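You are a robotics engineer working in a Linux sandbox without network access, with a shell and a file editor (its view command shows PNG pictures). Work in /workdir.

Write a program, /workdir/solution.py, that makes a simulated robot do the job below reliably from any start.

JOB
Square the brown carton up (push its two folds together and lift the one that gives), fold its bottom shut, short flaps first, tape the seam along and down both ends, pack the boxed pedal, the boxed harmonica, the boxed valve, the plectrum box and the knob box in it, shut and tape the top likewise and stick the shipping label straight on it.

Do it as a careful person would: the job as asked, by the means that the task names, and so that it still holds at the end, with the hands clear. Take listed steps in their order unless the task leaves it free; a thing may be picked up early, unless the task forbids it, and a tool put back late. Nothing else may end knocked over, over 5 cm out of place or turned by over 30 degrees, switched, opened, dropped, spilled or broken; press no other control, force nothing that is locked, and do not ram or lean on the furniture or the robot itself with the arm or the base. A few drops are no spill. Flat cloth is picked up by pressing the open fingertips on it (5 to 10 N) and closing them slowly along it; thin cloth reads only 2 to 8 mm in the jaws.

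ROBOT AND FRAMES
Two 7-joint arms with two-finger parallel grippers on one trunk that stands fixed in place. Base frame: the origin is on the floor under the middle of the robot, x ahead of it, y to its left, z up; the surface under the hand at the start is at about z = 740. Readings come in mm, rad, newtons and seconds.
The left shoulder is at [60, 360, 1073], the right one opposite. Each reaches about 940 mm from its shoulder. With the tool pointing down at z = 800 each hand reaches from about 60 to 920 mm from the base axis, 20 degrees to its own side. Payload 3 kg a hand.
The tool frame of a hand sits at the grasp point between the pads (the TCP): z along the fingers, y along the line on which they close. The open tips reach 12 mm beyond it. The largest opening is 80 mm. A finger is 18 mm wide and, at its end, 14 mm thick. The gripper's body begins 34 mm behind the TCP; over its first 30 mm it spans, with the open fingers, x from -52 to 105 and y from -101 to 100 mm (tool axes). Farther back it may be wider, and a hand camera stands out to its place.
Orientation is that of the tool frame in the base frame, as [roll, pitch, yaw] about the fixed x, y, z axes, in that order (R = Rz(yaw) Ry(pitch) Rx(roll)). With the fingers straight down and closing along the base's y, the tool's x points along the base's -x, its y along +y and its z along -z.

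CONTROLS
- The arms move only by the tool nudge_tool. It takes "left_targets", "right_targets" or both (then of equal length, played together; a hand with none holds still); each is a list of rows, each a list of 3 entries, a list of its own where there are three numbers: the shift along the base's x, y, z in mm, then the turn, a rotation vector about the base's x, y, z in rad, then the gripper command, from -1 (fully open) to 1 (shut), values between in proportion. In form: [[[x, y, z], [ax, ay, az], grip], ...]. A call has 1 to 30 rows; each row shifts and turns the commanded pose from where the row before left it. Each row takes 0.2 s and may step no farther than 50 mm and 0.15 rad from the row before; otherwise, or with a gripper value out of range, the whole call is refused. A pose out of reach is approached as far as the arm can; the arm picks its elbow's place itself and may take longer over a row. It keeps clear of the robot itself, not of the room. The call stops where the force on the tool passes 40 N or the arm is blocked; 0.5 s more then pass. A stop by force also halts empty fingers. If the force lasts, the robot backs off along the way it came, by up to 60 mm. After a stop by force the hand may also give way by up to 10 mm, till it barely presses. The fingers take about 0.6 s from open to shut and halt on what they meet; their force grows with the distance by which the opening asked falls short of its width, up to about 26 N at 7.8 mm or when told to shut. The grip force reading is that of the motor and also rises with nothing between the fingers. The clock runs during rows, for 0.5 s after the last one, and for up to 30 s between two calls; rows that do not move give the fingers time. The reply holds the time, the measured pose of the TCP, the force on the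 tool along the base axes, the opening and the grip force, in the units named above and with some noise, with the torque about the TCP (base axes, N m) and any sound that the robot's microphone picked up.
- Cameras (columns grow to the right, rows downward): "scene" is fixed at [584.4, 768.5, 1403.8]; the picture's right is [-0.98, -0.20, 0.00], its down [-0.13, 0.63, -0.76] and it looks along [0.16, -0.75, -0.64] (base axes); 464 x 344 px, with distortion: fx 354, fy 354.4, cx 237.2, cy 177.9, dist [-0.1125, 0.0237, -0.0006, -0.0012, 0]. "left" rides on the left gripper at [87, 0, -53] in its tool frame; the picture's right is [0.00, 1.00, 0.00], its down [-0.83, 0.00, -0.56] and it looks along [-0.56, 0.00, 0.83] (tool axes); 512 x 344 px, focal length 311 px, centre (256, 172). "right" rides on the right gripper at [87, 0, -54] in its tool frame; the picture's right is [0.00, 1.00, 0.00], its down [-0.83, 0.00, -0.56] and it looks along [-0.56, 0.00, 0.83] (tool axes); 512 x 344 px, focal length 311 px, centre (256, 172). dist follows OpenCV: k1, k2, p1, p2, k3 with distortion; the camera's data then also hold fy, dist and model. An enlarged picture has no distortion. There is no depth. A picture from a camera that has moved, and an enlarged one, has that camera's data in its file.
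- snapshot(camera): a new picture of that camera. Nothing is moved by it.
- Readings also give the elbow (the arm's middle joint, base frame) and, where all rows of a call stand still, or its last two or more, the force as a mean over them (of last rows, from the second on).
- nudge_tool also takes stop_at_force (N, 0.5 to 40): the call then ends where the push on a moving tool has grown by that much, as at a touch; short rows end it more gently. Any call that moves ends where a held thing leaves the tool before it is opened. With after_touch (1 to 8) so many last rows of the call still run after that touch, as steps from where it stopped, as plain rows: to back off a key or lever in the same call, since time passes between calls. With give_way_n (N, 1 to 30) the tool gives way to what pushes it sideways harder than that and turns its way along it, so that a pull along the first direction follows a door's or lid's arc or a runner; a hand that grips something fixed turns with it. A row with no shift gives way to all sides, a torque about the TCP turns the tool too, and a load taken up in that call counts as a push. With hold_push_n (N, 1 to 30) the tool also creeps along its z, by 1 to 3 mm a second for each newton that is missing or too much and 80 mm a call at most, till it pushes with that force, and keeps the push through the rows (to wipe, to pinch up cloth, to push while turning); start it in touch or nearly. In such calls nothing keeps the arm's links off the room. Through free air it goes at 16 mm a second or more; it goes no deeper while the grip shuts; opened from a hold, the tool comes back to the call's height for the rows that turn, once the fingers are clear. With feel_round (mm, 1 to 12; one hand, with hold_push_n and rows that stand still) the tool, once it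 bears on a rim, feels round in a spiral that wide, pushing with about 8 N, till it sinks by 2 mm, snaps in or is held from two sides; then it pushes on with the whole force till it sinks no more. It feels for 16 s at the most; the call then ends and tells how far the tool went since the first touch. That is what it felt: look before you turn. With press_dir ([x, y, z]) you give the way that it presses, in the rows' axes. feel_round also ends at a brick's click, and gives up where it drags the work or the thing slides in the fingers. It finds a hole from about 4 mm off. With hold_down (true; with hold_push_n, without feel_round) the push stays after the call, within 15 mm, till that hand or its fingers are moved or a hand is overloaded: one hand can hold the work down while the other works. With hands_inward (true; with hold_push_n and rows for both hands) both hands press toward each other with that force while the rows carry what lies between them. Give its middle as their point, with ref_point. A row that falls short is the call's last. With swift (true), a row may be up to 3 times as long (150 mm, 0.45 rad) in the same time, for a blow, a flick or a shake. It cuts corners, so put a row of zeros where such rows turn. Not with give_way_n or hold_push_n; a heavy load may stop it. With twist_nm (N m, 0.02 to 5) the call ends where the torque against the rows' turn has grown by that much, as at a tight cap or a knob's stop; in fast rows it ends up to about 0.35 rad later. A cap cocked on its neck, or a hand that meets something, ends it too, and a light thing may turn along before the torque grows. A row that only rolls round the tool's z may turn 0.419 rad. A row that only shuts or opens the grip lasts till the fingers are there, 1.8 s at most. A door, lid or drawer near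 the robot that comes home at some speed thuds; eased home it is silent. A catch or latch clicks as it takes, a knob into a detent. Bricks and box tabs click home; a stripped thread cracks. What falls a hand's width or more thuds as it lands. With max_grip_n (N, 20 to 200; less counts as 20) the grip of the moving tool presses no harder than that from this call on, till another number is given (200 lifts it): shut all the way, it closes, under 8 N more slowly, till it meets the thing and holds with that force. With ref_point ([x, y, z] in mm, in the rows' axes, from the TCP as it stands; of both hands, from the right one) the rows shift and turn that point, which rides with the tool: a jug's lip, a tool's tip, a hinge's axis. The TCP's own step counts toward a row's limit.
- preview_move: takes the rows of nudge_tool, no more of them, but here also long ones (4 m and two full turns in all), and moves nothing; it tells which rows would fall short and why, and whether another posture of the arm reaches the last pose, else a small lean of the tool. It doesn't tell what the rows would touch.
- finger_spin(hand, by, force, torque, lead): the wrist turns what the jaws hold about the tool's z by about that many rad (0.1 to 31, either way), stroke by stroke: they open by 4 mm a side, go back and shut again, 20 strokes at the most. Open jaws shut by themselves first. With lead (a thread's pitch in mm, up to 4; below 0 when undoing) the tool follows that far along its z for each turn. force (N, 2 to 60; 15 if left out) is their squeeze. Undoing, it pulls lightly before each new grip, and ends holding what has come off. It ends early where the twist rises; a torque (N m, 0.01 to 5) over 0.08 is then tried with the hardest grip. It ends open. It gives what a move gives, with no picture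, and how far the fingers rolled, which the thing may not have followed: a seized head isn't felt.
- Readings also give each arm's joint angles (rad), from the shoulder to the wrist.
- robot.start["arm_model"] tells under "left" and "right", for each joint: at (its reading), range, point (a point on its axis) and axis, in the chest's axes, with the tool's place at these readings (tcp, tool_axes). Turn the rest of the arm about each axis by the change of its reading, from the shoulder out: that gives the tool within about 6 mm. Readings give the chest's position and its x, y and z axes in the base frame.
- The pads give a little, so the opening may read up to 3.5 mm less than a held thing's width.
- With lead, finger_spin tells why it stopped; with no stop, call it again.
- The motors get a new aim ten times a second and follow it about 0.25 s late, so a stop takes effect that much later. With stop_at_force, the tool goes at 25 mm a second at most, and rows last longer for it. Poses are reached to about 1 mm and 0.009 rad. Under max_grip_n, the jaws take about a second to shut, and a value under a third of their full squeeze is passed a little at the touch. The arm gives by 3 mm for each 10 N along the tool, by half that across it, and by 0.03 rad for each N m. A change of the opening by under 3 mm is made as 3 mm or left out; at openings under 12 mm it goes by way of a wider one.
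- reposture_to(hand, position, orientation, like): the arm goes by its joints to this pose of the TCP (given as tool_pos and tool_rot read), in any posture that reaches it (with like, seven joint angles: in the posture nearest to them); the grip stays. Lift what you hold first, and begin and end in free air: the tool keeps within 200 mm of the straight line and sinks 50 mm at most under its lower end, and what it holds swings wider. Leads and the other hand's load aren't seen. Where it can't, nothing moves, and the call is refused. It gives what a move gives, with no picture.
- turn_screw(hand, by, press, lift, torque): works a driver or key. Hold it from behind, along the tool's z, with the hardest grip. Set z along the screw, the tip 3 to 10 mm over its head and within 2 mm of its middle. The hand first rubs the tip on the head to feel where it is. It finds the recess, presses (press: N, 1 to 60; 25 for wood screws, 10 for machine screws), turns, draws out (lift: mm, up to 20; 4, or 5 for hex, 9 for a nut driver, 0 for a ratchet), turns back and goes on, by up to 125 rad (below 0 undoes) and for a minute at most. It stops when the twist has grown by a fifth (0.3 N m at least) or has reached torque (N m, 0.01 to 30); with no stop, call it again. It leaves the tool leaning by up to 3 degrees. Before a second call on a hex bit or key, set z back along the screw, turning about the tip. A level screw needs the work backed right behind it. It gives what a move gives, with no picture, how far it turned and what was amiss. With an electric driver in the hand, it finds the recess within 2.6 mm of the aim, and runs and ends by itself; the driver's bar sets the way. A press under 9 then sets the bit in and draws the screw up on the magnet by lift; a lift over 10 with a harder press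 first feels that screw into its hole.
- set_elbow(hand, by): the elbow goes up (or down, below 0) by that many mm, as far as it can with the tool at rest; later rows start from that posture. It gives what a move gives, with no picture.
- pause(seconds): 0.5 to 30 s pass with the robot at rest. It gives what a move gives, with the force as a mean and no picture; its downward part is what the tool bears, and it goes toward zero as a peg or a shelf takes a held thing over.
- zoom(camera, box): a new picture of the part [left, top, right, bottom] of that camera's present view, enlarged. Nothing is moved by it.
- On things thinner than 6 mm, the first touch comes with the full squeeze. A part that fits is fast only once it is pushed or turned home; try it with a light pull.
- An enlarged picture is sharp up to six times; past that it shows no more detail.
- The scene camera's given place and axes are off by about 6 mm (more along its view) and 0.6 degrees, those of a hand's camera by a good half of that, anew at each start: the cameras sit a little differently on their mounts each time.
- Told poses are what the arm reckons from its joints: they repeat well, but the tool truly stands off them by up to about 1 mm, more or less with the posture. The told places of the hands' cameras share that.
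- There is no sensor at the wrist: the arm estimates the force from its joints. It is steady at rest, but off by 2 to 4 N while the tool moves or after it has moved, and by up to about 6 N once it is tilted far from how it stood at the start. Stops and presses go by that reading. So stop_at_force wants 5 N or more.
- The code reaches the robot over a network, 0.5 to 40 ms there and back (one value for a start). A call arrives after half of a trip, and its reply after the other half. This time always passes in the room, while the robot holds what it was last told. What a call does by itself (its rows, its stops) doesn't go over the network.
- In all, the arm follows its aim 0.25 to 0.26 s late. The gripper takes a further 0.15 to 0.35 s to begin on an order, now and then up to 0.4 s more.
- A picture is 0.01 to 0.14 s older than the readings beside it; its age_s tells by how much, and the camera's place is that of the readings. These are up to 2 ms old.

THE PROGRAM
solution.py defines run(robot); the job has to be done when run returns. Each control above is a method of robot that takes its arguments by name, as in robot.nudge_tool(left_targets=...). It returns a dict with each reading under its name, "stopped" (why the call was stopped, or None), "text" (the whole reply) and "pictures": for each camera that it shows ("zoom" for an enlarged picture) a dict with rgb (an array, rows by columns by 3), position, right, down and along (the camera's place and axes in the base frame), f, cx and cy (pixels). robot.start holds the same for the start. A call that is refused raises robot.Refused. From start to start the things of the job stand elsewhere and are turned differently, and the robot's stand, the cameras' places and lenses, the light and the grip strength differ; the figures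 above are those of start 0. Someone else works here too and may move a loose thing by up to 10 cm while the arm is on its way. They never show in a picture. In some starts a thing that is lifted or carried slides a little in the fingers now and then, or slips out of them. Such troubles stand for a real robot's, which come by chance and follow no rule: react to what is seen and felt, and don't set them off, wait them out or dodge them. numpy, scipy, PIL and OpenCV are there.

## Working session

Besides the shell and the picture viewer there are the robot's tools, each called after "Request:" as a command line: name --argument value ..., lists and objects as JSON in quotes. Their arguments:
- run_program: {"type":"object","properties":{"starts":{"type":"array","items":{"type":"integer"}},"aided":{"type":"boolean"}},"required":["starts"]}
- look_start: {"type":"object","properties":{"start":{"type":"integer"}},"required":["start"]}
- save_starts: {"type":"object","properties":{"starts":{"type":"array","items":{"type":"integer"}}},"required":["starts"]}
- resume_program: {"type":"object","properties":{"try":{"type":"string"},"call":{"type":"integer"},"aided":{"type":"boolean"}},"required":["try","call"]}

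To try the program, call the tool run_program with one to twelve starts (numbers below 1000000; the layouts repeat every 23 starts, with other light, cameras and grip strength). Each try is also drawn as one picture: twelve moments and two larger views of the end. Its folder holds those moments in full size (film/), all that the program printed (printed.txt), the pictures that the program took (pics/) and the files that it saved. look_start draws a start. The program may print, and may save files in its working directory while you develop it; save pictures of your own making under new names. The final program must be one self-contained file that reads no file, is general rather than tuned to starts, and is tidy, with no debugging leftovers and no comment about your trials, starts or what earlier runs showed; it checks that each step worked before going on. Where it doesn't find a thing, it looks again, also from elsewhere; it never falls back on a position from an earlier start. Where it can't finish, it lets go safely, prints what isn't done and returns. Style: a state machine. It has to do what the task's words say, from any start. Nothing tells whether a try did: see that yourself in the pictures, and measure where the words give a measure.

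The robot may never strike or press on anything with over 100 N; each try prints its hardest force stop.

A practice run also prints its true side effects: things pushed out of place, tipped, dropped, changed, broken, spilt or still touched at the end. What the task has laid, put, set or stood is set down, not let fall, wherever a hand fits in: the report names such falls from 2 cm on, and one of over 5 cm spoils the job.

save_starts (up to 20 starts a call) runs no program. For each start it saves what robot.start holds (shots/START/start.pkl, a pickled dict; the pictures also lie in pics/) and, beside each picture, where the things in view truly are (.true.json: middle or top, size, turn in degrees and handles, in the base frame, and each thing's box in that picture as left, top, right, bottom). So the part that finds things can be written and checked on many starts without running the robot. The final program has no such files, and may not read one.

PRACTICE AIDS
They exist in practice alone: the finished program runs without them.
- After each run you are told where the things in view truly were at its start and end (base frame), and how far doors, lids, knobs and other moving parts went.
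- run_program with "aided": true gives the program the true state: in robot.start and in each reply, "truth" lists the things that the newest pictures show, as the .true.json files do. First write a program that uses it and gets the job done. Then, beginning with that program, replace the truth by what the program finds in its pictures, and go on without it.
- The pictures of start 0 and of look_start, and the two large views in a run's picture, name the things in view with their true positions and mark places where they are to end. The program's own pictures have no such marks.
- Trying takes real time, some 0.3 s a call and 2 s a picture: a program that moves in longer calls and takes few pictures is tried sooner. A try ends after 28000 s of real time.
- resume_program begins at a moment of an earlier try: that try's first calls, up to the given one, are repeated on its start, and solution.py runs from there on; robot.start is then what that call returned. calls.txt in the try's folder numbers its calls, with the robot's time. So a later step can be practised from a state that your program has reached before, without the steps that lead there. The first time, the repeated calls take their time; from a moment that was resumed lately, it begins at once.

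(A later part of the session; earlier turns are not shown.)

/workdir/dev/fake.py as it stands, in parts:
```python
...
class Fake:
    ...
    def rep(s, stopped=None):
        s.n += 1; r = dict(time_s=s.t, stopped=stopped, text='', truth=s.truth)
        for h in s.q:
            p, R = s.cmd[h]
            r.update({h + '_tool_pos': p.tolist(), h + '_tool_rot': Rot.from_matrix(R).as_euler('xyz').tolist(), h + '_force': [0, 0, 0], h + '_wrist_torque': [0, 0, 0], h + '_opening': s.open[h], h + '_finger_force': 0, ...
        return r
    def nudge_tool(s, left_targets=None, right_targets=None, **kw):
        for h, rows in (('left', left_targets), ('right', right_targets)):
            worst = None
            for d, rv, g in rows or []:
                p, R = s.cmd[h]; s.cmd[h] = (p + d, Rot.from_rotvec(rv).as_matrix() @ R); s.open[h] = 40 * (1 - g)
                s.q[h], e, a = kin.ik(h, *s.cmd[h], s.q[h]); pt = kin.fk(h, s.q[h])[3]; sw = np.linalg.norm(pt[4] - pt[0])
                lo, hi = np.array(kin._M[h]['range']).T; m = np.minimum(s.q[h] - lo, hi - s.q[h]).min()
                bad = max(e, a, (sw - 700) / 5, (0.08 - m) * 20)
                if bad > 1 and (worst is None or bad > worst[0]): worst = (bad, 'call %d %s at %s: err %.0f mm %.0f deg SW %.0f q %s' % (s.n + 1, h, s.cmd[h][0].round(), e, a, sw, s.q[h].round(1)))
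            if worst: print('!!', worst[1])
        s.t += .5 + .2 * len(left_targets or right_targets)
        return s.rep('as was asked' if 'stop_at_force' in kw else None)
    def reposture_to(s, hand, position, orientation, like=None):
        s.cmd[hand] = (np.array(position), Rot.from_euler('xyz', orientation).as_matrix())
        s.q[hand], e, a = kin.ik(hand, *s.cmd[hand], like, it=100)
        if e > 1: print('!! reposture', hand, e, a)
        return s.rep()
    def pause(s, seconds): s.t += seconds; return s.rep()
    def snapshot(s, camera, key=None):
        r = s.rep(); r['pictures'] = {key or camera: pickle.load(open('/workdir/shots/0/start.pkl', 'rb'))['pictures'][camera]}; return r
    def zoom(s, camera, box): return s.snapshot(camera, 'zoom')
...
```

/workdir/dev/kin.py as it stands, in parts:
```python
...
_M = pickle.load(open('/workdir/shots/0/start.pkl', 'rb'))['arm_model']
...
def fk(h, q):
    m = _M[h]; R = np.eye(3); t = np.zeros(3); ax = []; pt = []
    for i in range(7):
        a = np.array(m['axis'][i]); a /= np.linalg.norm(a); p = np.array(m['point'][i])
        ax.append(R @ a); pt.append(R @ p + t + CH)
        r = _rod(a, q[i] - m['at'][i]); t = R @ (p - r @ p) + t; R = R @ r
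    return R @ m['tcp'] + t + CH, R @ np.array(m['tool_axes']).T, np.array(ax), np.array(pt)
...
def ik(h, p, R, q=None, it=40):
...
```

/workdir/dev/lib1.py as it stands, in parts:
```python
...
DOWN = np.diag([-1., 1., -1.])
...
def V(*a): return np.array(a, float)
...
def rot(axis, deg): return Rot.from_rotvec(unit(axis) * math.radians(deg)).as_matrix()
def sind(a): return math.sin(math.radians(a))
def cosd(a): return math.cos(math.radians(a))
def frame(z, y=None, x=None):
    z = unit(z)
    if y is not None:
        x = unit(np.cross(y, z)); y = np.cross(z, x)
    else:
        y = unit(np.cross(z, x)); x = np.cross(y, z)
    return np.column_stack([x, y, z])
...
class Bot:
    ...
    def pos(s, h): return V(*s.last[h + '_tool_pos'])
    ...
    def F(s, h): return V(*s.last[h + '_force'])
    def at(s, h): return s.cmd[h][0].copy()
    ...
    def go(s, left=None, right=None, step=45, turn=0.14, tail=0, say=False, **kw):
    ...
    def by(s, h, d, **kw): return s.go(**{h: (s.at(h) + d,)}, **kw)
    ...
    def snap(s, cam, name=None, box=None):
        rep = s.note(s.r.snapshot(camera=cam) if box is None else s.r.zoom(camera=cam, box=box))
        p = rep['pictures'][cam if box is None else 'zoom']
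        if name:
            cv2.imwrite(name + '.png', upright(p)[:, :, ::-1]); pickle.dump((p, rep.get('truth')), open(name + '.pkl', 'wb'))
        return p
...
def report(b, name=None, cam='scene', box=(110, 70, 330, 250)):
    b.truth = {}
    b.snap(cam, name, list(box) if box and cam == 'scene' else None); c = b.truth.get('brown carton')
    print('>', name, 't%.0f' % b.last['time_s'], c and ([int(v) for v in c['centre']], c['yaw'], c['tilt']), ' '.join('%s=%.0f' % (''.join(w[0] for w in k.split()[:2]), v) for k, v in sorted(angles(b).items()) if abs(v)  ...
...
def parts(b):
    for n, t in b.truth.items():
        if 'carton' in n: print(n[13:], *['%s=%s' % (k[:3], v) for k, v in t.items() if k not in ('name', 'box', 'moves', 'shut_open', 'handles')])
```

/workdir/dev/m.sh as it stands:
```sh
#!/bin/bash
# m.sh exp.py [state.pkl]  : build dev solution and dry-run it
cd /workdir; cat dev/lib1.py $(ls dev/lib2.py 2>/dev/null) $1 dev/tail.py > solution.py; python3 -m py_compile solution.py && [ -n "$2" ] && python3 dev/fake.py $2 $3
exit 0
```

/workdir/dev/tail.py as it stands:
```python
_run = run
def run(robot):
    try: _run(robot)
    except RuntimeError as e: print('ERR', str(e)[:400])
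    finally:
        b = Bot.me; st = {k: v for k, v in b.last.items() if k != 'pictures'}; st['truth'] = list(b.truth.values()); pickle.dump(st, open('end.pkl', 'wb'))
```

```bash
cd /workdir && cat > dev/e12.py <<'EOF'
def drag(b, name, p, R, g, d=Y):
    b.go(right=(V(*p) + 40 * Z, R, g)); b.go(right=(V(*p) + 20 * Z,))
    F0 = b.F('right')
    b.by('right', -15 * Z, step=4, stop_at_force=6); b.by('right', -9 * Z, step=4)
    out = []
    for s in (22, -44):
        b.by('right', s * d, step=4, tail=2); out.append(b.F('right') - F0)
    print(name, out, 'mu %.2f' % (-(out[0] - out[1]) @ d / (out[0][2] + out[1][2])), b.pos('right'))
    b.by('right', 40 * Z)
def run(robot):
    b = Bot(robot); b.strict = False
    b.go(left=(V(700, 80, 790), frame(V(.2, -.4, -1), x=-X), 60)); b.go(left=(V(700, 80, 768),))
    b.by('left', -15 * Z, step=4, stop_at_force=6); b.by('left', -12 * Z, step=4, say=True)
    drag(b, 'table flat', (590, -150, 740), DOWN, 0)
    drag(b, 'card flat', (740, -120, 750), DOWN, 0)
    drag(b, 'card edge+x', (740, -120, 752), rot(Y, 30) @ DOWN, 0)
    drag(b, 'card edge-x', (740, -120, 752), rot(Y, -55) @ DOWN, 0)
    drag(b, 'card edge y', (740, -120, 755), rot(X, 20) @ DOWN, 0, X)
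    report(b, 'end')
EOF
dev/m.sh dev/e12.py shots/0/start.pkl
```

```text
!! call 19 right at [ 740. -120.  792.]: err 27 mm 1 deg SW 715 q [0.2 1.3 0.2 0.7 0.  1.7 0.3]
!! call 20 right at [ 740. -120.  772.]: err 28 mm 1 deg SW 715 q [ 0.2  1.3  0.2  0.7 -0.   1.6  0.3]
!! call 21 right at [ 740. -120.  757.]: err 30 mm 1 deg SW 715 q [ 0.2  1.3  0.2  0.7 -0.   1.6  0.3]
!! call 22 right at [ 740. -120.  748.]: err 31 mm 1 deg SW 715 q [ 0.2  1.3  0.2  0.7 -0.   1.6  0.3]
!! call 23 right at [740. -98. 748.]: err 37 mm 1 deg SW 715 q [ 0.3  1.3  0.2  0.7 -0.   1.6  0.3]
!! call 24 right at [ 740. -102.  748.]: err 36 mm 1 deg SW 715 q [ 0.3  1.3  0.2  0.7 -0.   1.6  0.3]
!! call 25 right at [ 740. -142.  788.]: err 21 mm 1 deg SW 715 q [ 0.2  1.3  0.1  0.7 -0.   1.7  0.3]
!! call 26 right at [ 740. -140.  788.]: err 0 mm 0 deg SW 710 q [ 0.2  1.2  0.1  0.8 -0.   1.5  0.3]
dry run ok 40 calls 60 s/workdir/solution.py:109: RuntimeWarning: invalid value encountered in scalar divide
  print(name, out, 'mu %.2f' % (-(out[0] - out[1]) @ d / (out[0][2] + out[1][2])), b.pos('right'))
```

Request:
run_program --starts '[0]' --aided true

```text
start 0: the program ran to its end; ended at 58 s after 40 calls; force stops 2, the hardest at 43 N; side effects: none; picture: runs/027_start0/film.png
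truly, at the start (base frame, mm): brown carton middle [740.0, 44.0, 742.0], turned -88.0 degrees; boxed pedal middle [875.0, 295.0, 764.0], turned -90.0 degrees; brown carton inside top [695.0, 42.0, 818.0], turned -88.0 degrees; boxed harmonica middle [795.0, 295.0, 757.0], turned -90.0 degrees; boxed valve middle [725.0, 295.0, 759.0], turned -90.0 degrees; plectrum box middle [655.0, 337.0, 756.0], turned -90.0 degrees; knob box middle [655.0, 253.0, 758.0], turned -90.0 degrees; shipping label middle [774.0, -450.0, 815.0], turned -90.0 degrees; brown carton back bottom flap middle [657.0, -109.0, 751.0], turned to 0.0 degrees (shut 90.0, open 0.0); red tape gun middle [770.0, -290.0, 769.0], turned 0.0 degrees; brown carton back wall middle [745.0, -106.0, 751.0], turned to 178.0 degrees (shut 90.0, open 0.0); brown carton back top flap middle [834.0, -103.0, 751.0], turned to 0.0 degrees (shut 90.0, open 0.0); brown carton left bottom flap middle [654.0, 76.0, 748.0], turned to 0.0 degrees (shut 90.0, open 0.0); goods board middle [765.0, 295.0, 744.0], turned -90.0 degrees; brown carton front bottom flap middle [651.0, 40.0, 742.0], turned to 0.0 degrees (shut 90.0, open 0.0); label feeder middle [800.0, -450.0, 777.0], turned -90.0 degrees
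truly, at the end (base frame, mm): brown carton middle [738.0, 31.0, 742.0], turned -95.0 degrees; boxed pedal middle [875.0, 295.0, 764.0], turned -90.0 degrees; brown carton inside top [694.0, 35.0, 818.0], turned -95.0 degrees; boxed harmonica middle [795.0, 295.0, 757.0], turned -90.0 degrees; boxed valve middle [725.0, 295.0, 759.0], turned -90.0 degrees; plectrum box middle [655.0, 337.0, 756.0], turned -90.0 degrees; knob box middle [655.0, 253.0, 758.0], turned -90.0 degrees; shipping label middle [774.0, -450.0, 815.0], turned -90.0 degrees; brown carton back wall middle [724.0, -118.0, 751.0], turned to 178.0 degrees (shut 90.0, open 0.0); brown carton left wall middle [741.0, 66.0, 748.0], turned to 2.0 degrees (shut 90.0, open 0.0); brown carton left bottom flap middle [657.0, 74.0, 748.0], turned to 0.0 degrees (shut 90.0, open 0.0); brown carton front bottom flap middle [649.0, 39.0, 742.0], turned to 0.2 degrees (shut 90.0, open 0.0); brown carton back bottom flap middle [636.0, -110.0, 751.0], turned to 0.3 degrees (shut 90.0, open 0.0); brown carton back top flap middle [813.0, -126.0, 751.0], turned to 0.0 degrees (shut 90.0, open 0.0); brown carton left top flap middle [826.0, 59.0, 748.0], turned to 0.0 degrees (shut 90.0, open 0.0); brown carton front top flap middle [826.0, 23.0, 742.0], turned to 0.0 degrees (shut 90.0, open 0.0)
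truly, parts that move: brown carton back bottom flap turns from 90 (shut) to 0 (open) degrees: 0 at the start, 0 to 0.6 on the way, 0.3 at the end; brown carton back wall turns from 90 (shut) to 0 (open) degrees: 178 at the start, 178 to 178 on the way, 178 at the end; brown carton back top flap turns from 90 (shut) to 0 (open) degrees: 0 at the start, 0 to 0 on the way, 0 at the end; brown carton left bottom flap turns from 90 (shut) to 0 (open) degrees: 0 at the start, 0 to 0 on the way, 0 at the end; brown carton front bottom flap turns from 90 (shut) to 0 (open) degrees: 0 at the start, 0 to 0.2 on the way, 0.2 at the end; brown carton left wall turns from 90 (shut) to 0 (open) degrees: 2 at the start, 2 to 2 on the way, 2 at the end; brown carton left top flap turns from 90 (shut) to 0 (open) degrees: 0 at the start, 0 to 0 on the way, 0 at the end; brown carton front top flap turns from 90 (shut) to 0 (open) degrees: 0 at the start, 0 to 0 on the way, 0 at the end
t5 l p[701.  81. 773.] e9 F[-5.  0. 24.] o58.6 
t10 r p[ 590. -150.  753.] e9 F[-9. -4. 19.] o0.0 
t12 r p[ 591. -147.  753.] e0 F[-0. -0. -2.] o0.0 stopped in row 5 (right hand): the force on the tool passed its limit at 40 N (the reading
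table flat [array([-0.1,  0.1, -1.3]), array([-0.5,  1.9, -1.6])] mu -0.62 [ 590.9 -191.2  752.9]
t20 r p[ 741. -120.  765.] e8 F[-6. -2. 16.] o0.0 
t22 r p[ 744. -104.  765.] e11 F[ -0. -11.  13.] o0.0 
t25 r p[ 742. -137.  764.] e10 F[-3.  8. 10.] o1.0 
card flat [array([  1.1, -10.4,  14.3]), array([-1.4,  8.7, 11.9])] mu 0.73 [ 741.5 -136.8  764.3]
t31 r p[ 738. -125.  766.] e23 F[-5. -6. 19.] o0.0 
t34 r p[ 736. -161.  766.] e15 F[-3. 10. 13.] o1.0 
card edge+x [array([-3.6, -5.6, 20.3]), array([-1.4, 11.2, 14.3])] mu 0.49 [ 736.3 -160.7  765.6]
t35 r p[ 734. -167.  796.] e20 F[-0.  1. -1.] o0.0 
t38 r p[ 737. -140.  797.] e21 F[-2. -5.  7.] o0.0 
t39 r p[ 739. -140.  789.] e26 F[ 2. -9. 31.] o0.0 
t40 r p[ 739. -138.  790.] e0 F[-0. -0. -2.] o0.0 stopped in row 3 (right hand): the force on the tool passed its limit at 43 N (the reading
t43 r p[ 740. -121.  787.] e9 F[  0. -13.  12.] o0.0 
card edge-x [array([ -1.6,  -3.4, -19.2]), array([ -3.7,  19.3, -19.8])] mu -0.58 [ 738.8 -155.4  787. ]
t57 r p[ 724. -124.  766.] e9 F[ 6. -4. 11.] o0.0 
card edge y [array([-7.4,  1.2, 13. ]), array([ 7.2, -1.8, 11.3])] mu 0.60 [ 724.  -123.8  766.2]
> end t58 ([738, 31, 742], -95.0, 0) bw=178 lw=2
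```

```bash
cd /workdir && cat > dev/e11.py <<'EOF'
def st(b, n):
    b.truth = {}; b.snap('left'); b.snap('right'); t = b.truth
    print(n, 'F', b.F('left').round(), b.F('right').round(), 'z', b.pos('left')[2], *['%s %s %s' % (k[13:14], [int(v) for v in t[k]['centre']], t[k]['now']) for k in ('brown carton left wall', 'brown carton right wall') if k in t])
def run(robot):
    b = Bot(robot)
    o = V(743.5, 70, 740); Q = rot(Z, 7); A, B = Q @ Y, Q @ X
    def hands(c, T, half, gap, phi=28, u0=20):
        out = {}
        for h, s in (('left', 1), ('right', -1)):
            u = V(sind(u0), 0, -cosd(u0)); d = -s * Y * cosd(phi) + u * sind(phi)
            out[h] = (c + T @ (s * Y * (half + 14.8 + gap)), T @ frame(d, x=-u), 55)
        return out
    c = o + 85 * Z
    b.go(**{h: (w[0] + 130 * Z, w[1], w[2]) for h, w in hands(c, Q, 113.5, 20).items()})
    for g, phi in ((-5, 28), (-5, 28), (-12, 28), (-5, 15)):
        b.go(**hands(c + (28 - phi) * Z, Q, 113.5, 12, phi), step=25); st(b, 'free')
        c_ = c + (28 - phi) * Z
        b.go(**hands(c_, Q, 113.5, g, phi), step=4, tail=2); st(b, 'grip')
        for k in (5, 15, 30):
            b.go(**hands(c_ + k * Z, Q, 113.5, g, phi), step=5); st(b, 'lift%d' % k)
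        b.go(**hands(c_, Q, 113.5, g, phi), step=5); st(b, 'down')
EOF
dev/m.sh dev/e11.py shots/0/start.pkl
```

```text
dry run ok 73 calls 32 s
```

Request:
resume_program --try "runs/024_start0" --call 47 --aided true

```text
start 0: the program ran to its end; ended at 150 s after 73 calls; force stops 0; side effects: order carton right is still touched; order carton left is still touched; order carton right bottom is still touched; picture: runs/028_start0/film.png
truly, at the start (base frame, mm): brown carton middle [740.0, 44.0, 742.0], turned -88.0 degrees; boxed pedal middle [875.0, 295.0, 764.0], turned -90.0 degrees; brown carton inside top [695.0, 42.0, 818.0], turned -88.0 degrees; boxed harmonica middle [795.0, 295.0, 757.0], turned -90.0 degrees; boxed valve middle [725.0, 295.0, 759.0], turned -90.0 degrees; plectrum box middle [655.0, 337.0, 756.0], turned -90.0 degrees; knob box middle [655.0, 253.0, 758.0], turned -90.0 degrees; shipping label middle [774.0, -450.0, 815.0], turned -90.0 degrees; brown carton back bottom flap middle [657.0, -109.0, 751.0], turned to 0.0 degrees (shut 90.0, open 0.0); red tape gun middle [770.0, -290.0, 769.0], turned 0.0 degrees; brown carton back wall middle [745.0, -106.0, 751.0], turned to 178.0 degrees (shut 90.0, open 0.0); brown carton back top flap middle [834.0, -103.0, 751.0], turned to 0.0 degrees (shut 90.0, open 0.0); brown carton left bottom flap middle [654.0, 76.0, 748.0], turned to 0.0 degrees (shut 90.0, open 0.0); goods board middle [765.0, 295.0, 744.0], turned -90.0 degrees; brown carton front bottom flap middle [651.0, 40.0, 742.0], turned to 0.0 degrees (shut 90.0, open 0.0); label feeder middle [800.0, -450.0, 777.0], turned -90.0 degrees
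truly, at the end (base frame, mm): brown carton middle [746.0, 81.0, 742.0], turned -81.0 degrees; boxed pedal middle [875.0, 295.0, 764.0], turned -90.0 degrees; boxed harmonica middle [795.0, 295.0, 757.0], turned -90.0 degrees; plectrum box middle [655.0, 337.0, 756.0], turned -90.0 degrees; brown carton left wall middle [730.0, 184.0, 818.0], turned to 84.1 degrees (shut 90.0, open 0.0); brown carton right wall middle [765.0, -37.0, 818.0], turned to 84.1 degrees (shut 90.0, open 0.0); brown carton right bottom flap middle [681.0, -50.0, 818.0], turned to 0.0 degrees (shut 90.0, open 0.0); brown carton left top flap middle [814.0, 196.0, 818.0], turned to 1.7 degrees (shut 90.0, open 0.0); brown carton left bottom flap middle [646.0, 171.0, 818.0], turned to -0.0 degrees (shut 90.0, open 0.0); brown carton right top flap middle [849.0, -24.0, 818.0], turned to -0.0 degrees (shut 90.0, open 0.0); brown carton back wall middle [748.0, 66.0, 895.0], turned to 95.9 degrees (shut 90.0, open 0.0); goods board middle [765.0, 295.0, 744.0], turned -90.0 degrees; brown carton back bottom flap middle [661.0, 52.0, 895.0], turned to 0.0 degrees (shut 90.0, open 0.0); brown carton back top flap middle [836.0, 80.0, 895.0], turned to 0.0 degrees (shut 90.0, open 0.0); brown carton front top flap middle [834.0, 95.0, 742.0], turned to 0.1 degrees (shut 90.0, open 0.0); brown carton front bottom flap middle [658.0, 67.0, 742.0], turned to 0.1 degrees (shut 90.0, open 0.0)
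truly, parts that move: brown carton back bottom flap turns from 90 (shut) to 0 (open) degrees: 0 at the start, 0 to 0 on the way, 0 at the end; brown carton back wall turns from 90 (shut) to 0 (open) degrees: 178 at the start, 91.7 to 178 on the way, 95.9 at the end; brown carton back top flap turns from 90 (shut) to 0 (open) degrees: 0 at the start, 0 to 0 on the way, 0 at the end; brown carton left bottom flap turns from 90 (shut) to 0 (open) degrees: 0 at the start, 0 to 0 on the way, -0 at the end; brown carton front bottom flap turns from 90 (shut) to 0 (open) degrees: 0 at the start, 0 to 0.1 on the way, 0.1 at the end; brown carton right bottom flap turns from 90 (shut) to 0 (open) degrees: -0 at the start, -0 to -0 on the way, 0 at the end; brown carton right wall turns from 90 (shut) to 0 (open) degrees: 88 at the start, 61.5 to 88.3 on the way, 84.1 at the end; brown carton right top flap turns from 90 (shut) to 0 (open) degrees: -0 at the start, -0 to -0 on the way, -0 at the end
free F [2. 1. 0.] [-1. -1. -2.] z 824.7 l [730, 181, 819] 88.0 r [757, -41, 819] 88.0
grip F [-1.  9.  2.] [ -2. -11.  -2.] z 824.6 l [729, 182, 819] 88.3 r [758, -40, 819] 88.3
lift5 F [ 0. 11. -0.] [-1. -9. -3.] z 829.3 l [729, 182, 819] 88.3 r [758, -40, 819] 88.3
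lift15 F [ 0. 10. -2.] [-1. -9. -5.] z 839.8 l [729, 182, 819] 88.2 r [758, -40, 819] 88.2
lift30 F [ 1. 10. -2.] [ -2. -10.  -2.] z 854.9 l [729, 183, 819] 88.3 r [758, -39, 819] 88.3
down F [1. 8. 2.] [ -1. -10.  -2.] z 824.5 l [729, 182, 819] 87.7 r [758, -40, 819] 87.7
free F [1. 2. 1.] [-2. -0. -3.] z 824.8 l [729, 182, 819] 87.7 r [759, -40, 819] 87.7
grip F [-2.  8.  0.] [ -1. -10.  -2.] z 824.8 l [729, 182, 819] 87.3 r [759, -40, 819] 87.3
lift5 F [ 1. 10.  1.] [ 0. -9. -4.] z 829.8 l [729, 182, 819] 87.3 r [759, -40, 819] 87.3
lift15 F [ 0. 11.  0.] [ -1. -10.  -5.] z 840.2 l [729, 182, 819] 87.1 r [759, -40, 819] 87.1
lift30 F [ 1. 11. -1.] [-2. -9. -4.] z 854.5 l [729, 183, 819] 87.1 r [759, -39, 820] 87.1
down F [-3.  9.  3.] [ -3. -10.  -1.] z 825.0 l [729, 182, 819] 86.8 r [760, -40, 819] 86.8
free F [ 1.  1. -0.] [-4. -0. -2.] z 825.1 l [729, 182, 819] 86.7 r [760, -40, 818] 86.7
grip F [-0. 14.  2.] [-1. -9. -1.] z 824.9 l [731, 177, 818] 68.8 r [766, -38, 868] 68.8
lift5 F [ 2. 10.  1.] [-0. -8. -4.] z 829.9 l [731, 176, 818] 67.2 r [765, -37, 874] 67.2
lift15 F [ 1.  6. -1.] [-3. -5. -4.] z 839.7 l [731, 175, 818] 64.7 r [765, -35, 884] 64.7
lift30 F [-0.  5. -2.] [-1. -3. -4.] z 854.9 l [731, 174, 818] 61.5 r [764, -32, 897] 61.5
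down F [-0.  9.  2.] [-1. -7. -1.] z 824.6 l [731, 174, 818] 65.6 r [766, -38, 880] 65.6
free F [ 1.  1. -1.] [-2. -1. -3.] z 838.1 l [730, 177, 818] 79.1 r [765, -44, 817] 79.1
grip F [-1. 11. -0.] [ -2. -10.  -2.] z 837.7 l [730, 184, 818] 84.1 r [765, -37, 818] 84.1
lift5 F [-1. 10. -0.] [-2. -9. -4.] z 842.5 l [730, 184, 823] 84.2 r [765, -37, 821] 84.2
lift15 F [-0. 10. -2.] [-3. -8. -4.] z 852.2 l [729, 185, 833] 84.0 r [765, -36, 831] 84.0
lift30 F [ 1.  9. -2.] [-1. -9. -4.] z 867.3 l [730, 184, 848] 84.0 r [765, -37, 847] 84.0
down F [-2.  9.  3.] [ -2. -10.   0.] z 837.6 l [730, 184, 818] 84.1 r [765, -37, 818] 84.1
```

```bash
cd /workdir && head -8 runs/028_start0/printed.txt
```

```text
free F [2. 1. 0.] [-1. -1. -2.] z 824.7 l [730, 181, 819] 88.0 r [757, -41, 819] 88.0
grip F [-1.  9.  2.] [ -2. -11.  -2.] z 824.6 l [729, 182, 819] 88.3 r [758, -40, 819] 88.3
lift5 F [ 0. 11. -0.] [-1. -9. -3.] z 829.3 l [729, 182, 819] 88.3 r [758, -40, 819] 88.3
lift15 F [ 0. 10. -2.] [-1. -9. -5.] z 839.8 l [729, 182, 819] 88.2 r [758, -40, 819] 88.2
lift30 F [ 1. 10. -2.] [ -2. -10.  -2.] z 854.9 l [729, 183, 819] 88.3 r [758, -39, 819] 88.3
down F [1. 8. 2.] [ -1. -10.  -2.] z 824.5 l [729, 182, 819] 87.7 r [758, -40, 819] 87.7
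free F [1. 2. 1.] [-2. -0. -3.] z 824.8 l [729, 182, 819] 87.7 r [759, -40, 819] 87.7
grip F [-2.  8.  0.] [ -1. -10.  -2.] z 824.8 l [729, 182, 819] 87.3 r [759, -40, 819] 87.3
```

```bash
cd /workdir && cat > dev/e12.py <<'EOF'
def drag(b, name, p, R, g, d=X, h='left'):
    b.go(**{h: (V(*p) + 45 * Z, R, g)}); b.go(**{h: (V(*p) + 24 * Z,)})
    F0 = b.F(h)
    b.by(h, -16 * Z, step=4, stop_at_force=5); b.by(h, -5 * Z, step=4)
    out = []
    for s in (18, -36):
        b.by(h, s * d, step=6, tail=2); out.append((b.F(h) - F0).round()); out.append(round((b.at(h) - b.pos(h)) @ d, 1))
    print(name, *out, 'mu %.2f' % (-(out[0] - out[2]) @ d / (out[0][2] + out[2][2] + 1e-6)), b.pos(h))
    b.by(h, 30 * Z)
def run(robot):
    b = Bot(robot); b.strict = False; b.show = lambda *a: None
    b.go(right=(V(700, -50, 800), DOWN, 80)); b.go(right=(V(700, -50, 775),))
    b.by('right', -15 * Z, step=4, stop_at_force=6); b.by('right', -12 * Z, step=4)
    for t in (-28, -15, 0, 15, 28, 45):
        drag(b, 'short wall %d' % t, (725, 100, 749), rot(Y, t - 0) @ DOWN if t < 40 else rot(Y, -45) @ rot(Z, 180) @ DOWN, 55) if t < 40 else None
    drag(b, 'table -28', (600, 170, 740), rot(Y, -28) @ DOWN, 20)
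    drag(b, 'short wall -28 Y', (725, 100, 749), rot(Y, -28) @ DOWN, 55, Y)
    drag(b, 'short wall -28 shut', (725, 100, 749), rot(Y, -28) @ DOWN, 0)
    report(b, 'end')
EOF
dev/m.sh dev/e12.py shots/0/start.pkl
```

```text
!! call 33 left at [725. 100. 794.]: err 10 mm 0 deg SW 718 q [ 0.3  1.5  0.2  0.4 -0.   1.8  0.4]
!! call 34 left at [725. 100. 773.]: err 11 mm 0 deg SW 718 q [ 0.3  1.5  0.2  0.4 -0.   1.8  0.3]
!! call 35 left at [725. 100. 757.]: err 13 mm 0 deg SW 718 q [0.3 1.5 0.2 0.4 0.  1.7 0.3]
!! call 36 left at [725. 100. 752.]: err 14 mm 0 deg SW 718 q [0.3 1.5 0.2 0.4 0.  1.7 0.3]
!! call 37 left at [743. 100. 752.]: err 29 mm 1 deg SW 718 q [0.3 1.5 0.1 0.4 0.  1.7 0.3]
!! call 38 left at [737. 100. 752.]: err 24 mm 1 deg SW 718 q [0.3 1.5 0.1 0.4 0.  1.7 0.3]
!! call 39 left at [707. 100. 782.]: err 0 mm 0 deg SW 713 q [0.3 1.6 0.2 0.2 0.  1.8 0.4]
!! call 40 left at [600. 170. 785.]: err 215 mm 26 deg SW 708 q [ 0.4  1.7  1.3  0.1 -1.6  1.4  0.6]
!! call 41 left at [600. 170. 764.]: err 214 mm 25 deg SW 708 q [ 0.4  1.7  0.2  0.1 -0.4  1.3  0.5]
!! call 42 left at [600. 170. 760.]: err 213 mm 25 deg SW 708 q [ 0.4  1.7  0.1  0.1 -0.3  1.3  0.5]
!! call 43 left at [600. 170. 746.]: err 211 mm 25 deg SW 708 q [ 0.4  1.7  0.2  0.1 -0.4  1.3  0.5]
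!! call 44 left at [606. 170. 743.]: err 207 mm 25 deg SW 708 q [ 0.4  1.7  0.2  0.1 -0.4  1.3  0.5]
!! call 45 left at [582. 170. 743.]: err 221 mm 27 deg SW 708 q [ 0.4  1.7  0.2  0.1 -0.4  1.3  0.6]
!! call 46 left at [582. 170. 773.]: err 225 mm 27 deg SW 708 q [ 0.4  1.7  0.8  0.1 -1.1  1.4  0.6]
!! call 47 left at [618. 152. 778.]: err 200 mm 23 deg SW 708 q [ 0.4  1.7  1.   0.1 -1.3  1.3  0.6]
!! call 48 left at [725. 100. 773.]: err 117 mm 11 deg SW 708 q [ 0.4  1.7  0.4  0.1 -0.6  1.1  0.6]
!! call 49 left at [725. 100. 769.]: err 116 mm 11 deg SW 708 q [ 0.4  1.7  0.1  0.1 -0.4  1.1  0.5]
!! call 50 left at [725. 100. 755.]: err 113 mm 11 deg SW 708 q [ 0.4  1.7  0.2  0.1 -0.4  1.1  0.5]
!! call 51 left at [725. 118. 752.]: err 118 mm 12 deg SW 708 q [ 0.4  1.7  0.2  0.1 -0.4  1.1  0.5]
!! call 52 left at [725. 112. 752.]: err 117 mm 12 deg SW 708 q [ 0.4  1.7  0.2  0.1 -0.4  1.1  0.5]
!! call 53 left at [725.  82. 782.]: err 112 mm 11 deg SW 708 q [ 0.4  1.7  0.9  0.1 -1.1  1.1  0.6]
!! call 54 left at [725. 100. 794.]: err 119 mm 12 deg SW 708 q [ 0.4  1.7  1.3  0.1 -1.6  1.2  0.6]
!! call 55 left at [725. 100. 773.]: err 117 mm 11 deg SW 708 q [ 0.4  1.7  0.4  0.1 -0.6  1.1  0.6]
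!! call 56 left at [725. 100. 769.]: err 116 mm 11 deg SW 708 q [ 0.4  1.7  0.1  0.1 -0.4  1.1  0.5]
!! call 57 left at [725. 100. 754.]: err 113 mm 11 deg SW 708 q [ 0.4  1.7  0.2  0.1 -0.4  1.1  0.5]
!! call 58 left at [731. 100. 752.]: err 109 mm 11 deg SW 708 q [ 0.4  1.7  0.2  0.1 -0.4  1.1  0.5]
!! call 59 left at [707. 100. 752.]: err 125 mm 13 deg SW 708 q [ 0.4  1.7  0.2  0.1 -0.4  1.1  0.6]
!! call 60 left at [707. 100. 782.]: err 130 mm 13 deg SW 708 q [ 0.4  1.7  0.9  0.1 -1.2  1.2  0.6]
dry run ok 61 calls 72 s
```

Request:
run_program --starts '[0]' --aided true

```text
start 0: the program ran to its end; ended at 76 s after 61 calls; force stops 11, the hardest at 49 N; side effects: order carton back is still touched; order carton left is still touched; picture: runs/029_start0/film.png
truly, at the start (base frame, mm): brown carton middle [740.0, 44.0, 742.0], turned -88.0 degrees; boxed pedal middle [875.0, 295.0, 764.0], turned -90.0 degrees; brown carton inside top [695.0, 42.0, 818.0], turned -88.0 degrees; boxed harmonica middle [795.0, 295.0, 757.0], turned -90.0 degrees; boxed valve middle [725.0, 295.0, 759.0], turned -90.0 degrees; plectrum box middle [655.0, 337.0, 756.0], turned -90.0 degrees; knob box middle [655.0, 253.0, 758.0], turned -90.0 degrees; shipping label middle [774.0, -450.0, 815.0], turned -90.0 degrees; brown carton back bottom flap middle [657.0, -109.0, 751.0], turned to 0.0 degrees (shut 90.0, open 0.0); red tape gun middle [770.0, -290.0, 769.0], turned 0.0 degrees; brown carton back wall middle [745.0, -106.0, 751.0], turned to 178.0 degrees (shut 90.0, open 0.0); brown carton back top flap middle [834.0, -103.0, 751.0], turned to 0.0 degrees (shut 90.0, open 0.0); brown carton left bottom flap middle [654.0, 76.0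, 748.0], turned to 0.0 degrees (shut 90.0, open 0.0); goods board middle [765.0, 295.0, 744.0], turned -90.0 degrees; brown carton front bottom flap middle [651.0, 40.0, 742.0], turned to 0.0 degrees (shut 90.0, open 0.0); label feeder middle [800.0, -450.0, 777.0], turned -90.0 degrees
truly, at the end (base frame, mm): brown carton middle [779.0, 1.0, 742.0], turned -82.0 degrees; boxed pedal middle [875.0, 295.0, 764.0], turned -90.0 degrees; brown carton inside top [735.0, -6.0, 818.0], turned -82.0 degrees; boxed harmonica middle [795.0, 295.0, 757.0], turned -90.0 degrees; boxed valve middle [725.0, 295.0, 759.0], turned -90.0 degrees; plectrum box middle [655.0, 337.0, 756.0], turned -90.0 degrees; knob box middle [655.0, 253.0, 758.0], turned -90.0 degrees; brown carton back bottom flap middle [713.0, -161.0, 751.0], turned to 0.3 degrees (shut 90.0, open 0.0); brown carton front bottom flap middle [691.0, -12.0, 742.0], turned to 0.0 degrees (shut 90.0, open 0.0); brown carton left bottom flap middle [690.0, 23.0, 748.0], turned to 0.3 degrees (shut 90.0, open 0.0); brown carton back wall middle [800.0, -148.0, 751.0], turned to 178.0 degrees (shut 90.0, open 0.0); brown carton left wall middle [774.0, 35.0, 748.0], turned to 2.0 degrees (shut 90.0, open 0.0); brown carton left top flap middle [858.0, 48.0, 748.0], turned to 0.0 degrees (shut 90.0, open 0.0); brown carton back top flap middle [888.0, -135.0, 751.0], turned to 0.0 degrees (shut 90.0, open 0.0); brown carton front top flap middle [867.0, 14.0, 742.0], turned to 0.0 degrees (shut 90.0, open 0.0); goods board middle [765.0, 295.0, 744.0], turned -90.0 degrees
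truly, parts that move: brown carton back bottom flap turns from 90 (shut) to 0 (open) degrees: 0 at the start, 0 to 0.3 on the way, 0.3 at the end; brown carton back wall turns from 90 (shut) to 0 (open) degrees: 178 at the start, 178 to 178 on the way, 178 at the end; brown carton back top flap turns from 90 (shut) to 0 (open) degrees: 0 at the start, 0 to 0 on the way, 0 at the end; brown carton left bottom flap turns from 90 (shut) to 0 (open) degrees: 0 at the start, 0 to 0.4 on the way, 0.3 at the end; brown carton front bottom flap turns from 90 (shut) to 0 (open) degrees: 0 at the start, 0 to 0.2 on the way, 0 at the end; brown carton left wall turns from 90 (shut) to 0 (open) degrees: 2 at the start, 2 to 2 on the way, 2 at the end; brown carton front top flap turns from 90 (shut) to 0 (open) degrees: 0 at the start, 0 to 0 on the way, 0 at the end; brown carton left top flap turns from 90 (shut) to 0 (open) degrees: 0 at the start, 0 to 0 on the way, 0 at the end
short wall -28 [-16.  -1.   4.] 4.6 [-2. -0.  1.] 0.0 mu 2.80 [672.1 127.1 803.6]
short wall -15 [-16.   1.   1.] 5.4 [ 2. -0.  1.] 0.2 mu 9.00 [677.2 112.2 793.4]
short wall 0 [-15.   1.   3.] 5.3 [ 3. -0. -1.] -0.1 mu 9.00 [684.4 100.6 785. ]
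short wall 15 [-17.   1.   4.] 4.8 [3. 1. 0.] 0.2 mu 5.00 [696.8  92.9 775.6]
short wall 28 [-18.  -0.   3.] 3.8 [ 1. -1.  2.] 0.6 mu 3.80 [700.2  93.  789. ]
table -28 [-0.  1.  4.] 0.0 [3. 1. 4.] -0.7 mu 0.37 [565.4 169.4 755.3]
short wall -28 Y [ 2. -4.  6.] 2.6 [-1.  8.  8.] -3.1 mu 0.86 [726.9  84.4 763.5]
short wall -28 shut [-4.  4.  7.] 0.6 [6. 1. 7.] -1.6 mu 0.71 [708.5  99.4 762.3]
> end t76 ([779, 1, 742], -82.0, 0) bw=178 lw=2
```

```bash
cd /workdir && cat >> dev/kin.py <<'EOF'
def _grid(x, y, z, d=20):
    return np.array(np.meshgrid(*[np.linspace(a, b, max(2, int((b - a) / d) + 1)) for a, b in (x, y, z)])).reshape(3, -1).T
_BODY = np.vstack([_grid((-20, 20), (-101, 101), (-75, -34)), _grid((-30, 30), (-95, 95), (-100, -70)), _grid((-52, -29), (-17, 17), (-86, -48)), _grid((30, 105), (-20, 20), (-86, -52))])
def cloud(h, q, opening=80):
    """points with radii of hand, wrist, forearm"""
    p, R, ax, pt = fk(h, q); o = opening / 2
    fing = np.vstack([_grid((-9, 9), (s * o, s * (o + 14))[::s], (-34, 12), 12) for s in (1, -1)])
    P = [np.vstack([_BODY, fing]) @ R.T + p]; r = [np.zeros(len(P[0]))]
    z = R[:, 2]; F = p - 207 * z; W = pt[4]
    for a, b, rad, n in ((p - 140 * z, p - 240 * z, 46, 5), (F, W, 50, 3), (W - ax[5] * 50, W + ax[5] * 50, 52, 3), (W, pt[3], 60, 10)):
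        P.append(np.linspace(a, b, n)); r.append(np.full(n, rad))
    return np.vstack(P), np.concatenate(r)
def gap(a, b):
    return (np.linalg.norm(a[0][:, None] - b[0][None], axis=2) - a[1][:, None] - b[1][None]).min()
EOF
python3 - <<'EOF'
s=open('/workdir/dev/fake.py').read()
a=s.index("    def nudge_tool"); b=s.index("    def reposture_to")
s=s[:a]+'''    def nudge_tool(s, left_targets=None, right_targets=None, **kw):
        worst = {}
        def flag(k, bad, msg):
            if bad > 1 and bad > worst.get(k, (0,))[0]: worst[k] = (bad, 'call %d %s' % (s.n + 1, msg))
        for i in range(len(left_targets or right_targets)):
            for h, rows in (('left', left_targets), ('right', right_targets)):
                if not rows: continue
                d, rv, g = rows[i]
                p, R = s.cmd[h]; s.cmd[h] = (p + d, Rot.from_rotvec(rv).as_matrix() @ R); s.open[h] = 40 * (1 - g)
                s.q[h], e, a = kin.ik(h, *s.cmd[h], s.q[h]); pt = kin.fk(h, s.q[h])[3]; sw = np.linalg.norm(pt[4] - pt[0])
                lo, hi = np.array(kin._M[h]['range']).T; m = np.minimum(s.q[h] - lo, hi - s.q[h]).min()
                flag(h, max(e, a, (sw - 700) / 5, (0.08 - m) * 20), '%s at %s: err %.0f mm %.0f deg SW %.0f q %s' % (h, s.cmd[h][0].round(), e, a, sw, s.q[h].round(1)))
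            c = {h: kin.cloud(h, s.q[h], s.open[h]) for h in s.q}; g = kin.gap(c['left'], c['right'])
            flag('gap', 20 - g, 'hands gap %.0f at %s %s' % (g, s.cmd['left'][0].round(), s.cmd['right'][0].round()))
        for w in worst.values():
            s.warn = getattr(s, 'warn', 0) + 1
            if s.warn < 9: print('!!', w[1])
        s.t += .5 + .2 * len(left_targets or right_targets)
        return s.rep('as was asked' if 'stop_at_force' in kw else None)
'''+s[b:]
open('/workdir/dev/fake.py','w').write(s)
s=open('/workdir/dev/e11.py').read()
s=s.replace("phi=28, u0=20):","phi=28, u0=20):").replace("x=-u), 55)","x=-u), op)")
a=s.index("    b.go(**{h: (w[0] + 130")
s=s[:a]+'''    op = 55
    b.go(**{h: (w[0] + 130 * Z, w[1], w[2]) for h, w in hands(c, Q, 113.5, 20).items()})
    c = o + 98 * Z
    for g, phi, op in ((-4, 15, 55), (-4, 28, 0), (-4, 28, 55), (-4, 15, 55), (-4, 22, 55), (-4, 8, 55)):
        print('phi', phi, 'op', op); half = 113.5 - 14.8 + 12 * cosd(phi) + 9 * sind(phi)
        b.go(**hands(c, Q, half, 12, phi), step=25, tail=2)
        b.go(**hands(c, Q, half, g, phi), step=4, tail=2)
        b.go(**hands(c + 15 * Z, Q, half, g, phi), step=5); st(b, 'lift15')
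        b.go(**hands(c, Q, half, g, phi), step=5)
        b.go(**hands(c, Q, half, 12, phi), step=25)
'''
open('/workdir/dev/e11.py','w').write(s)
EOF
dev/m.sh dev/e11.py shots/0/start.pkl
```

```text
dry run ok 43 calls 39 s
```

Request:
resume_program --try "runs/024_start0" --call 47 --aided true

```text
start 0: the program ran to its end; ended at 156 s after 43 calls; force stops 0; side effects: none; picture: runs/030_start0/film.png
truly, at the start (base frame, mm): brown carton middle [740.0, 44.0, 742.0], turned -88.0 degrees; boxed pedal middle [875.0, 295.0, 764.0], turned -90.0 degrees; brown carton inside top [695.0, 42.0, 818.0], turned -88.0 degrees; boxed harmonica middle [795.0, 295.0, 757.0], turned -90.0 degrees; boxed valve middle [725.0, 295.0, 759.0], turned -90.0 degrees; plectrum box middle [655.0, 337.0, 756.0], turned -90.0 degrees; knob box middle [655.0, 253.0, 758.0], turned -90.0 degrees; shipping label middle [774.0, -450.0, 815.0], turned -90.0 degrees; brown carton back bottom flap middle [657.0, -109.0, 751.0], turned to 0.0 degrees (shut 90.0, open 0.0); red tape gun middle [770.0, -290.0, 769.0], turned 0.0 degrees; brown carton back wall middle [745.0, -106.0, 751.0], turned to 178.0 degrees (shut 90.0, open 0.0); brown carton back top flap middle [834.0, -103.0, 751.0], turned to 0.0 degrees (shut 90.0, open 0.0); brown carton left bottom flap middle [654.0, 76.0, 748.0], turned to 0.0 degrees (shut 90.0, open 0.0); goods board middle [765.0, 295.0, 744.0], turned -90.0 degrees; brown carton front bottom flap middle [651.0, 40.0, 742.0], turned to 0.0 degrees (shut 90.0, open 0.0); label feeder middle [800.0, -450.0, 777.0], turned -90.0 degrees
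truly, at the end (base frame, mm): boxed pedal middle [875.0, 295.0, 764.0], turned -90.0 degrees; boxed harmonica middle [795.0, 295.0, 757.0], turned -90.0 degrees; plectrum box middle [655.0, 337.0, 756.0], turned -90.0 degrees; brown carton left wall middle [730.0, 183.0, 819.0], turned to 86.5 degrees (shut 90.0, open 0.0); brown carton right wall middle [760.0, -38.0, 818.0], turned to 86.5 degrees (shut 90.0, open 0.0); brown carton right bottom flap middle [676.0, -50.0, 818.0], turned to -0.0 degrees (shut 90.0, open 0.0); brown carton left top flap middle [814.0, 195.0, 819.0], turned to -0.0 degrees (shut 90.0, open 0.0); brown carton left bottom flap middle [646.0, 172.0, 819.0], turned to -0.0 degrees (shut 90.0, open 0.0); brown carton right top flap middle [844.0, -27.0, 818.0], turned to -0.0 degrees (shut 90.0, open 0.0); goods board middle [765.0, 295.0, 744.0], turned -90.0 degrees; brown carton back wall middle [745.0, 68.0, 895.0], turned to 93.5 degrees (shut 90.0, open 0.0); brown carton back bottom flap middle [657.0, 56.0, 895.0], turned to 0.0 degrees (shut 90.0, open 0.0); brown carton back top flap middle [833.0, 80.0, 895.0], turned to 0.0 degrees (shut 90.0, open 0.0); brown carton front top flap middle [832.0, 89.0, 742.0], turned to 0.1 degrees (shut 90.0, open 0.0); red tape gun middle [770.0, -290.0, 769.0], turned 0.0 degrees; carton leaflet middle [1090.0, 210.0, 873.0], turned -90.0 degrees
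truly, parts that move: brown carton back bottom flap turns from 90 (shut) to 0 (open) degrees: 0 at the start, 0 to 0 on the way, 0 at the end; brown carton back wall turns from 90 (shut) to 0 (open) degrees: 178 at the start, 90.1 to 178 on the way, 93.5 at the end; brown carton back top flap turns from 90 (shut) to 0 (open) degrees: 0 at the start, 0 to 0 on the way, 0 at the end; brown carton left bottom flap turns from 90 (shut) to 0 (open) degrees: 0 at the start, 0 to 0 on the way, -0 at the end; brown carton front bottom flap turns from 90 (shut) to 0 (open) degrees: 0 at the start, 0 to 0 on the way, -0 at the end; brown carton right bottom flap turns from 90 (shut) to 0 (open) degrees: -0 at the start, -0 to -0 on the way, -0 at the end; brown carton right wall turns from 90 (shut) to 0 (open) degrees: 88 at the start, 86.2 to 89.9 on the way, 86.5 at the end; brown carton right top flap turns from 90 (shut) to 0 (open) degrees: -0 at the start, -0 to -0 on the way, -0 at the end
phi 15 op 55
lift15 F [ 0. 10. -2.] [ 0. -8. -3.] z 851.9 l [731, 181, 833] 89.9 r [757, -41, 833] 89.9
phi 28 op 0
lift15 F [ 1.  8. -2.] [-1. -8. -4.] z 852.9 l [729, 182, 819] 88.3 r [757, -40, 819] 88.3
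phi 28 op 55
lift15 F [-1.  8. -0.] [-1. -8. -4.] z 852.7 l [729, 182, 819] 87.7 r [758, -39, 819] 87.7
phi 15 op 55
lift15 F [ 0. 10. -2.] [ -3. -10.  -4.] z 851.6 l [730, 183, 833] 87.4 r [760, -39, 832] 87.4
phi 22 op 55
lift15 F [ 1. 10. -2.] [ -2. -10.  -5.] z 852.2 l [729, 183, 819] 86.9 r [759, -39, 820] 86.9
phi 8 op 55
lift15 F [-2.  9. -2.] [-2. -8. -4.] z 852.2 l [730, 183, 833] 86.7 r [761, -38, 833] 86.7
```

```bash
cd /workdir; cat > dev/e10.py <<'EOF'
def hands(c, T, half, gap, u0, phi=12, op=60):
    out = {}
    for h, s in (('left', 1), ('right', -1)):
        u = V(sind(u0), 0, -cosd(u0)); d = -s * Y * cosd(phi) + u * sind(phi)
        out[h] = (c + T @ (s * Y * (half + 12 * cosd(phi) + 9 * sind(phi) + gap)), T @ frame(d, x=-u), op)
    return out
def run(robot):
    b = Bot(robot); I = np.eye(3)
    o = V(743.5, 70, 740); Q = rot(Z, 7); g = -4.5; H = 113.5
    c = o + 100 * Z
    b.go(**hands(c + 130 * Z, Q, H, 20, 10, op=55)); b.go(**hands(c, Q, H, 12, 10, op=55), step=25)
    b.go(**hands(c, Q, H, g, 10, op=55), step=4, tail=2)
    b.go(**hands(c + 10 * Z, Q, H, g, 10, op=55), step=5)
    c = V(715, -15, 840)
    b.go(**hands(c + 10 * Z, I, H, g, 10, op=55), step=15); b.go(**hands(c, I, H, g, 10, op=55), step=5)
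    b.go(**hands(c, I, H, 12, 10, op=55), step=10); report(b, 'moved')
    c = c + 5 * Z
    b.go(**hands(c, I, H, 12, 45), say=True)
    b.go(**hands(c, I, H, g, 45), step=4, tail=2, say=True)
    c1 = V(725, -15, 740 + 125.5); c2 = V(725, -15, 920)
    b.go(**hands(c2, I, H, g, 45), step=10, say=True); report(b, 'mid')
    for k in range(1, 4):
        b.go(**hands(c2, rot(Y, 30 * k), H, g, 45), step=20, turn=.07, say=True); report(b, 't%d' % k)
    b.go(**hands(c1, rot(Y, 90), H, g, 45), step=8, say=True)
    b.go(**hands(c1, rot(Y, 90), H, 25, 45), step=6, say=True); report(b, 'down')
    b.go(**hands(c1 + 200 * Z, rot(Y, 90), H, 60, 45)); b.go(left=(V(520, 330, 1050), DOWN), right=(V(520, -330, 1050), DOWN)); report(b, 'free')
    parts(b)
EOF
dev/m.sh dev/e10.py shots/0/start.pkl
```

```text
dry run ok 24 calls 33 s
```

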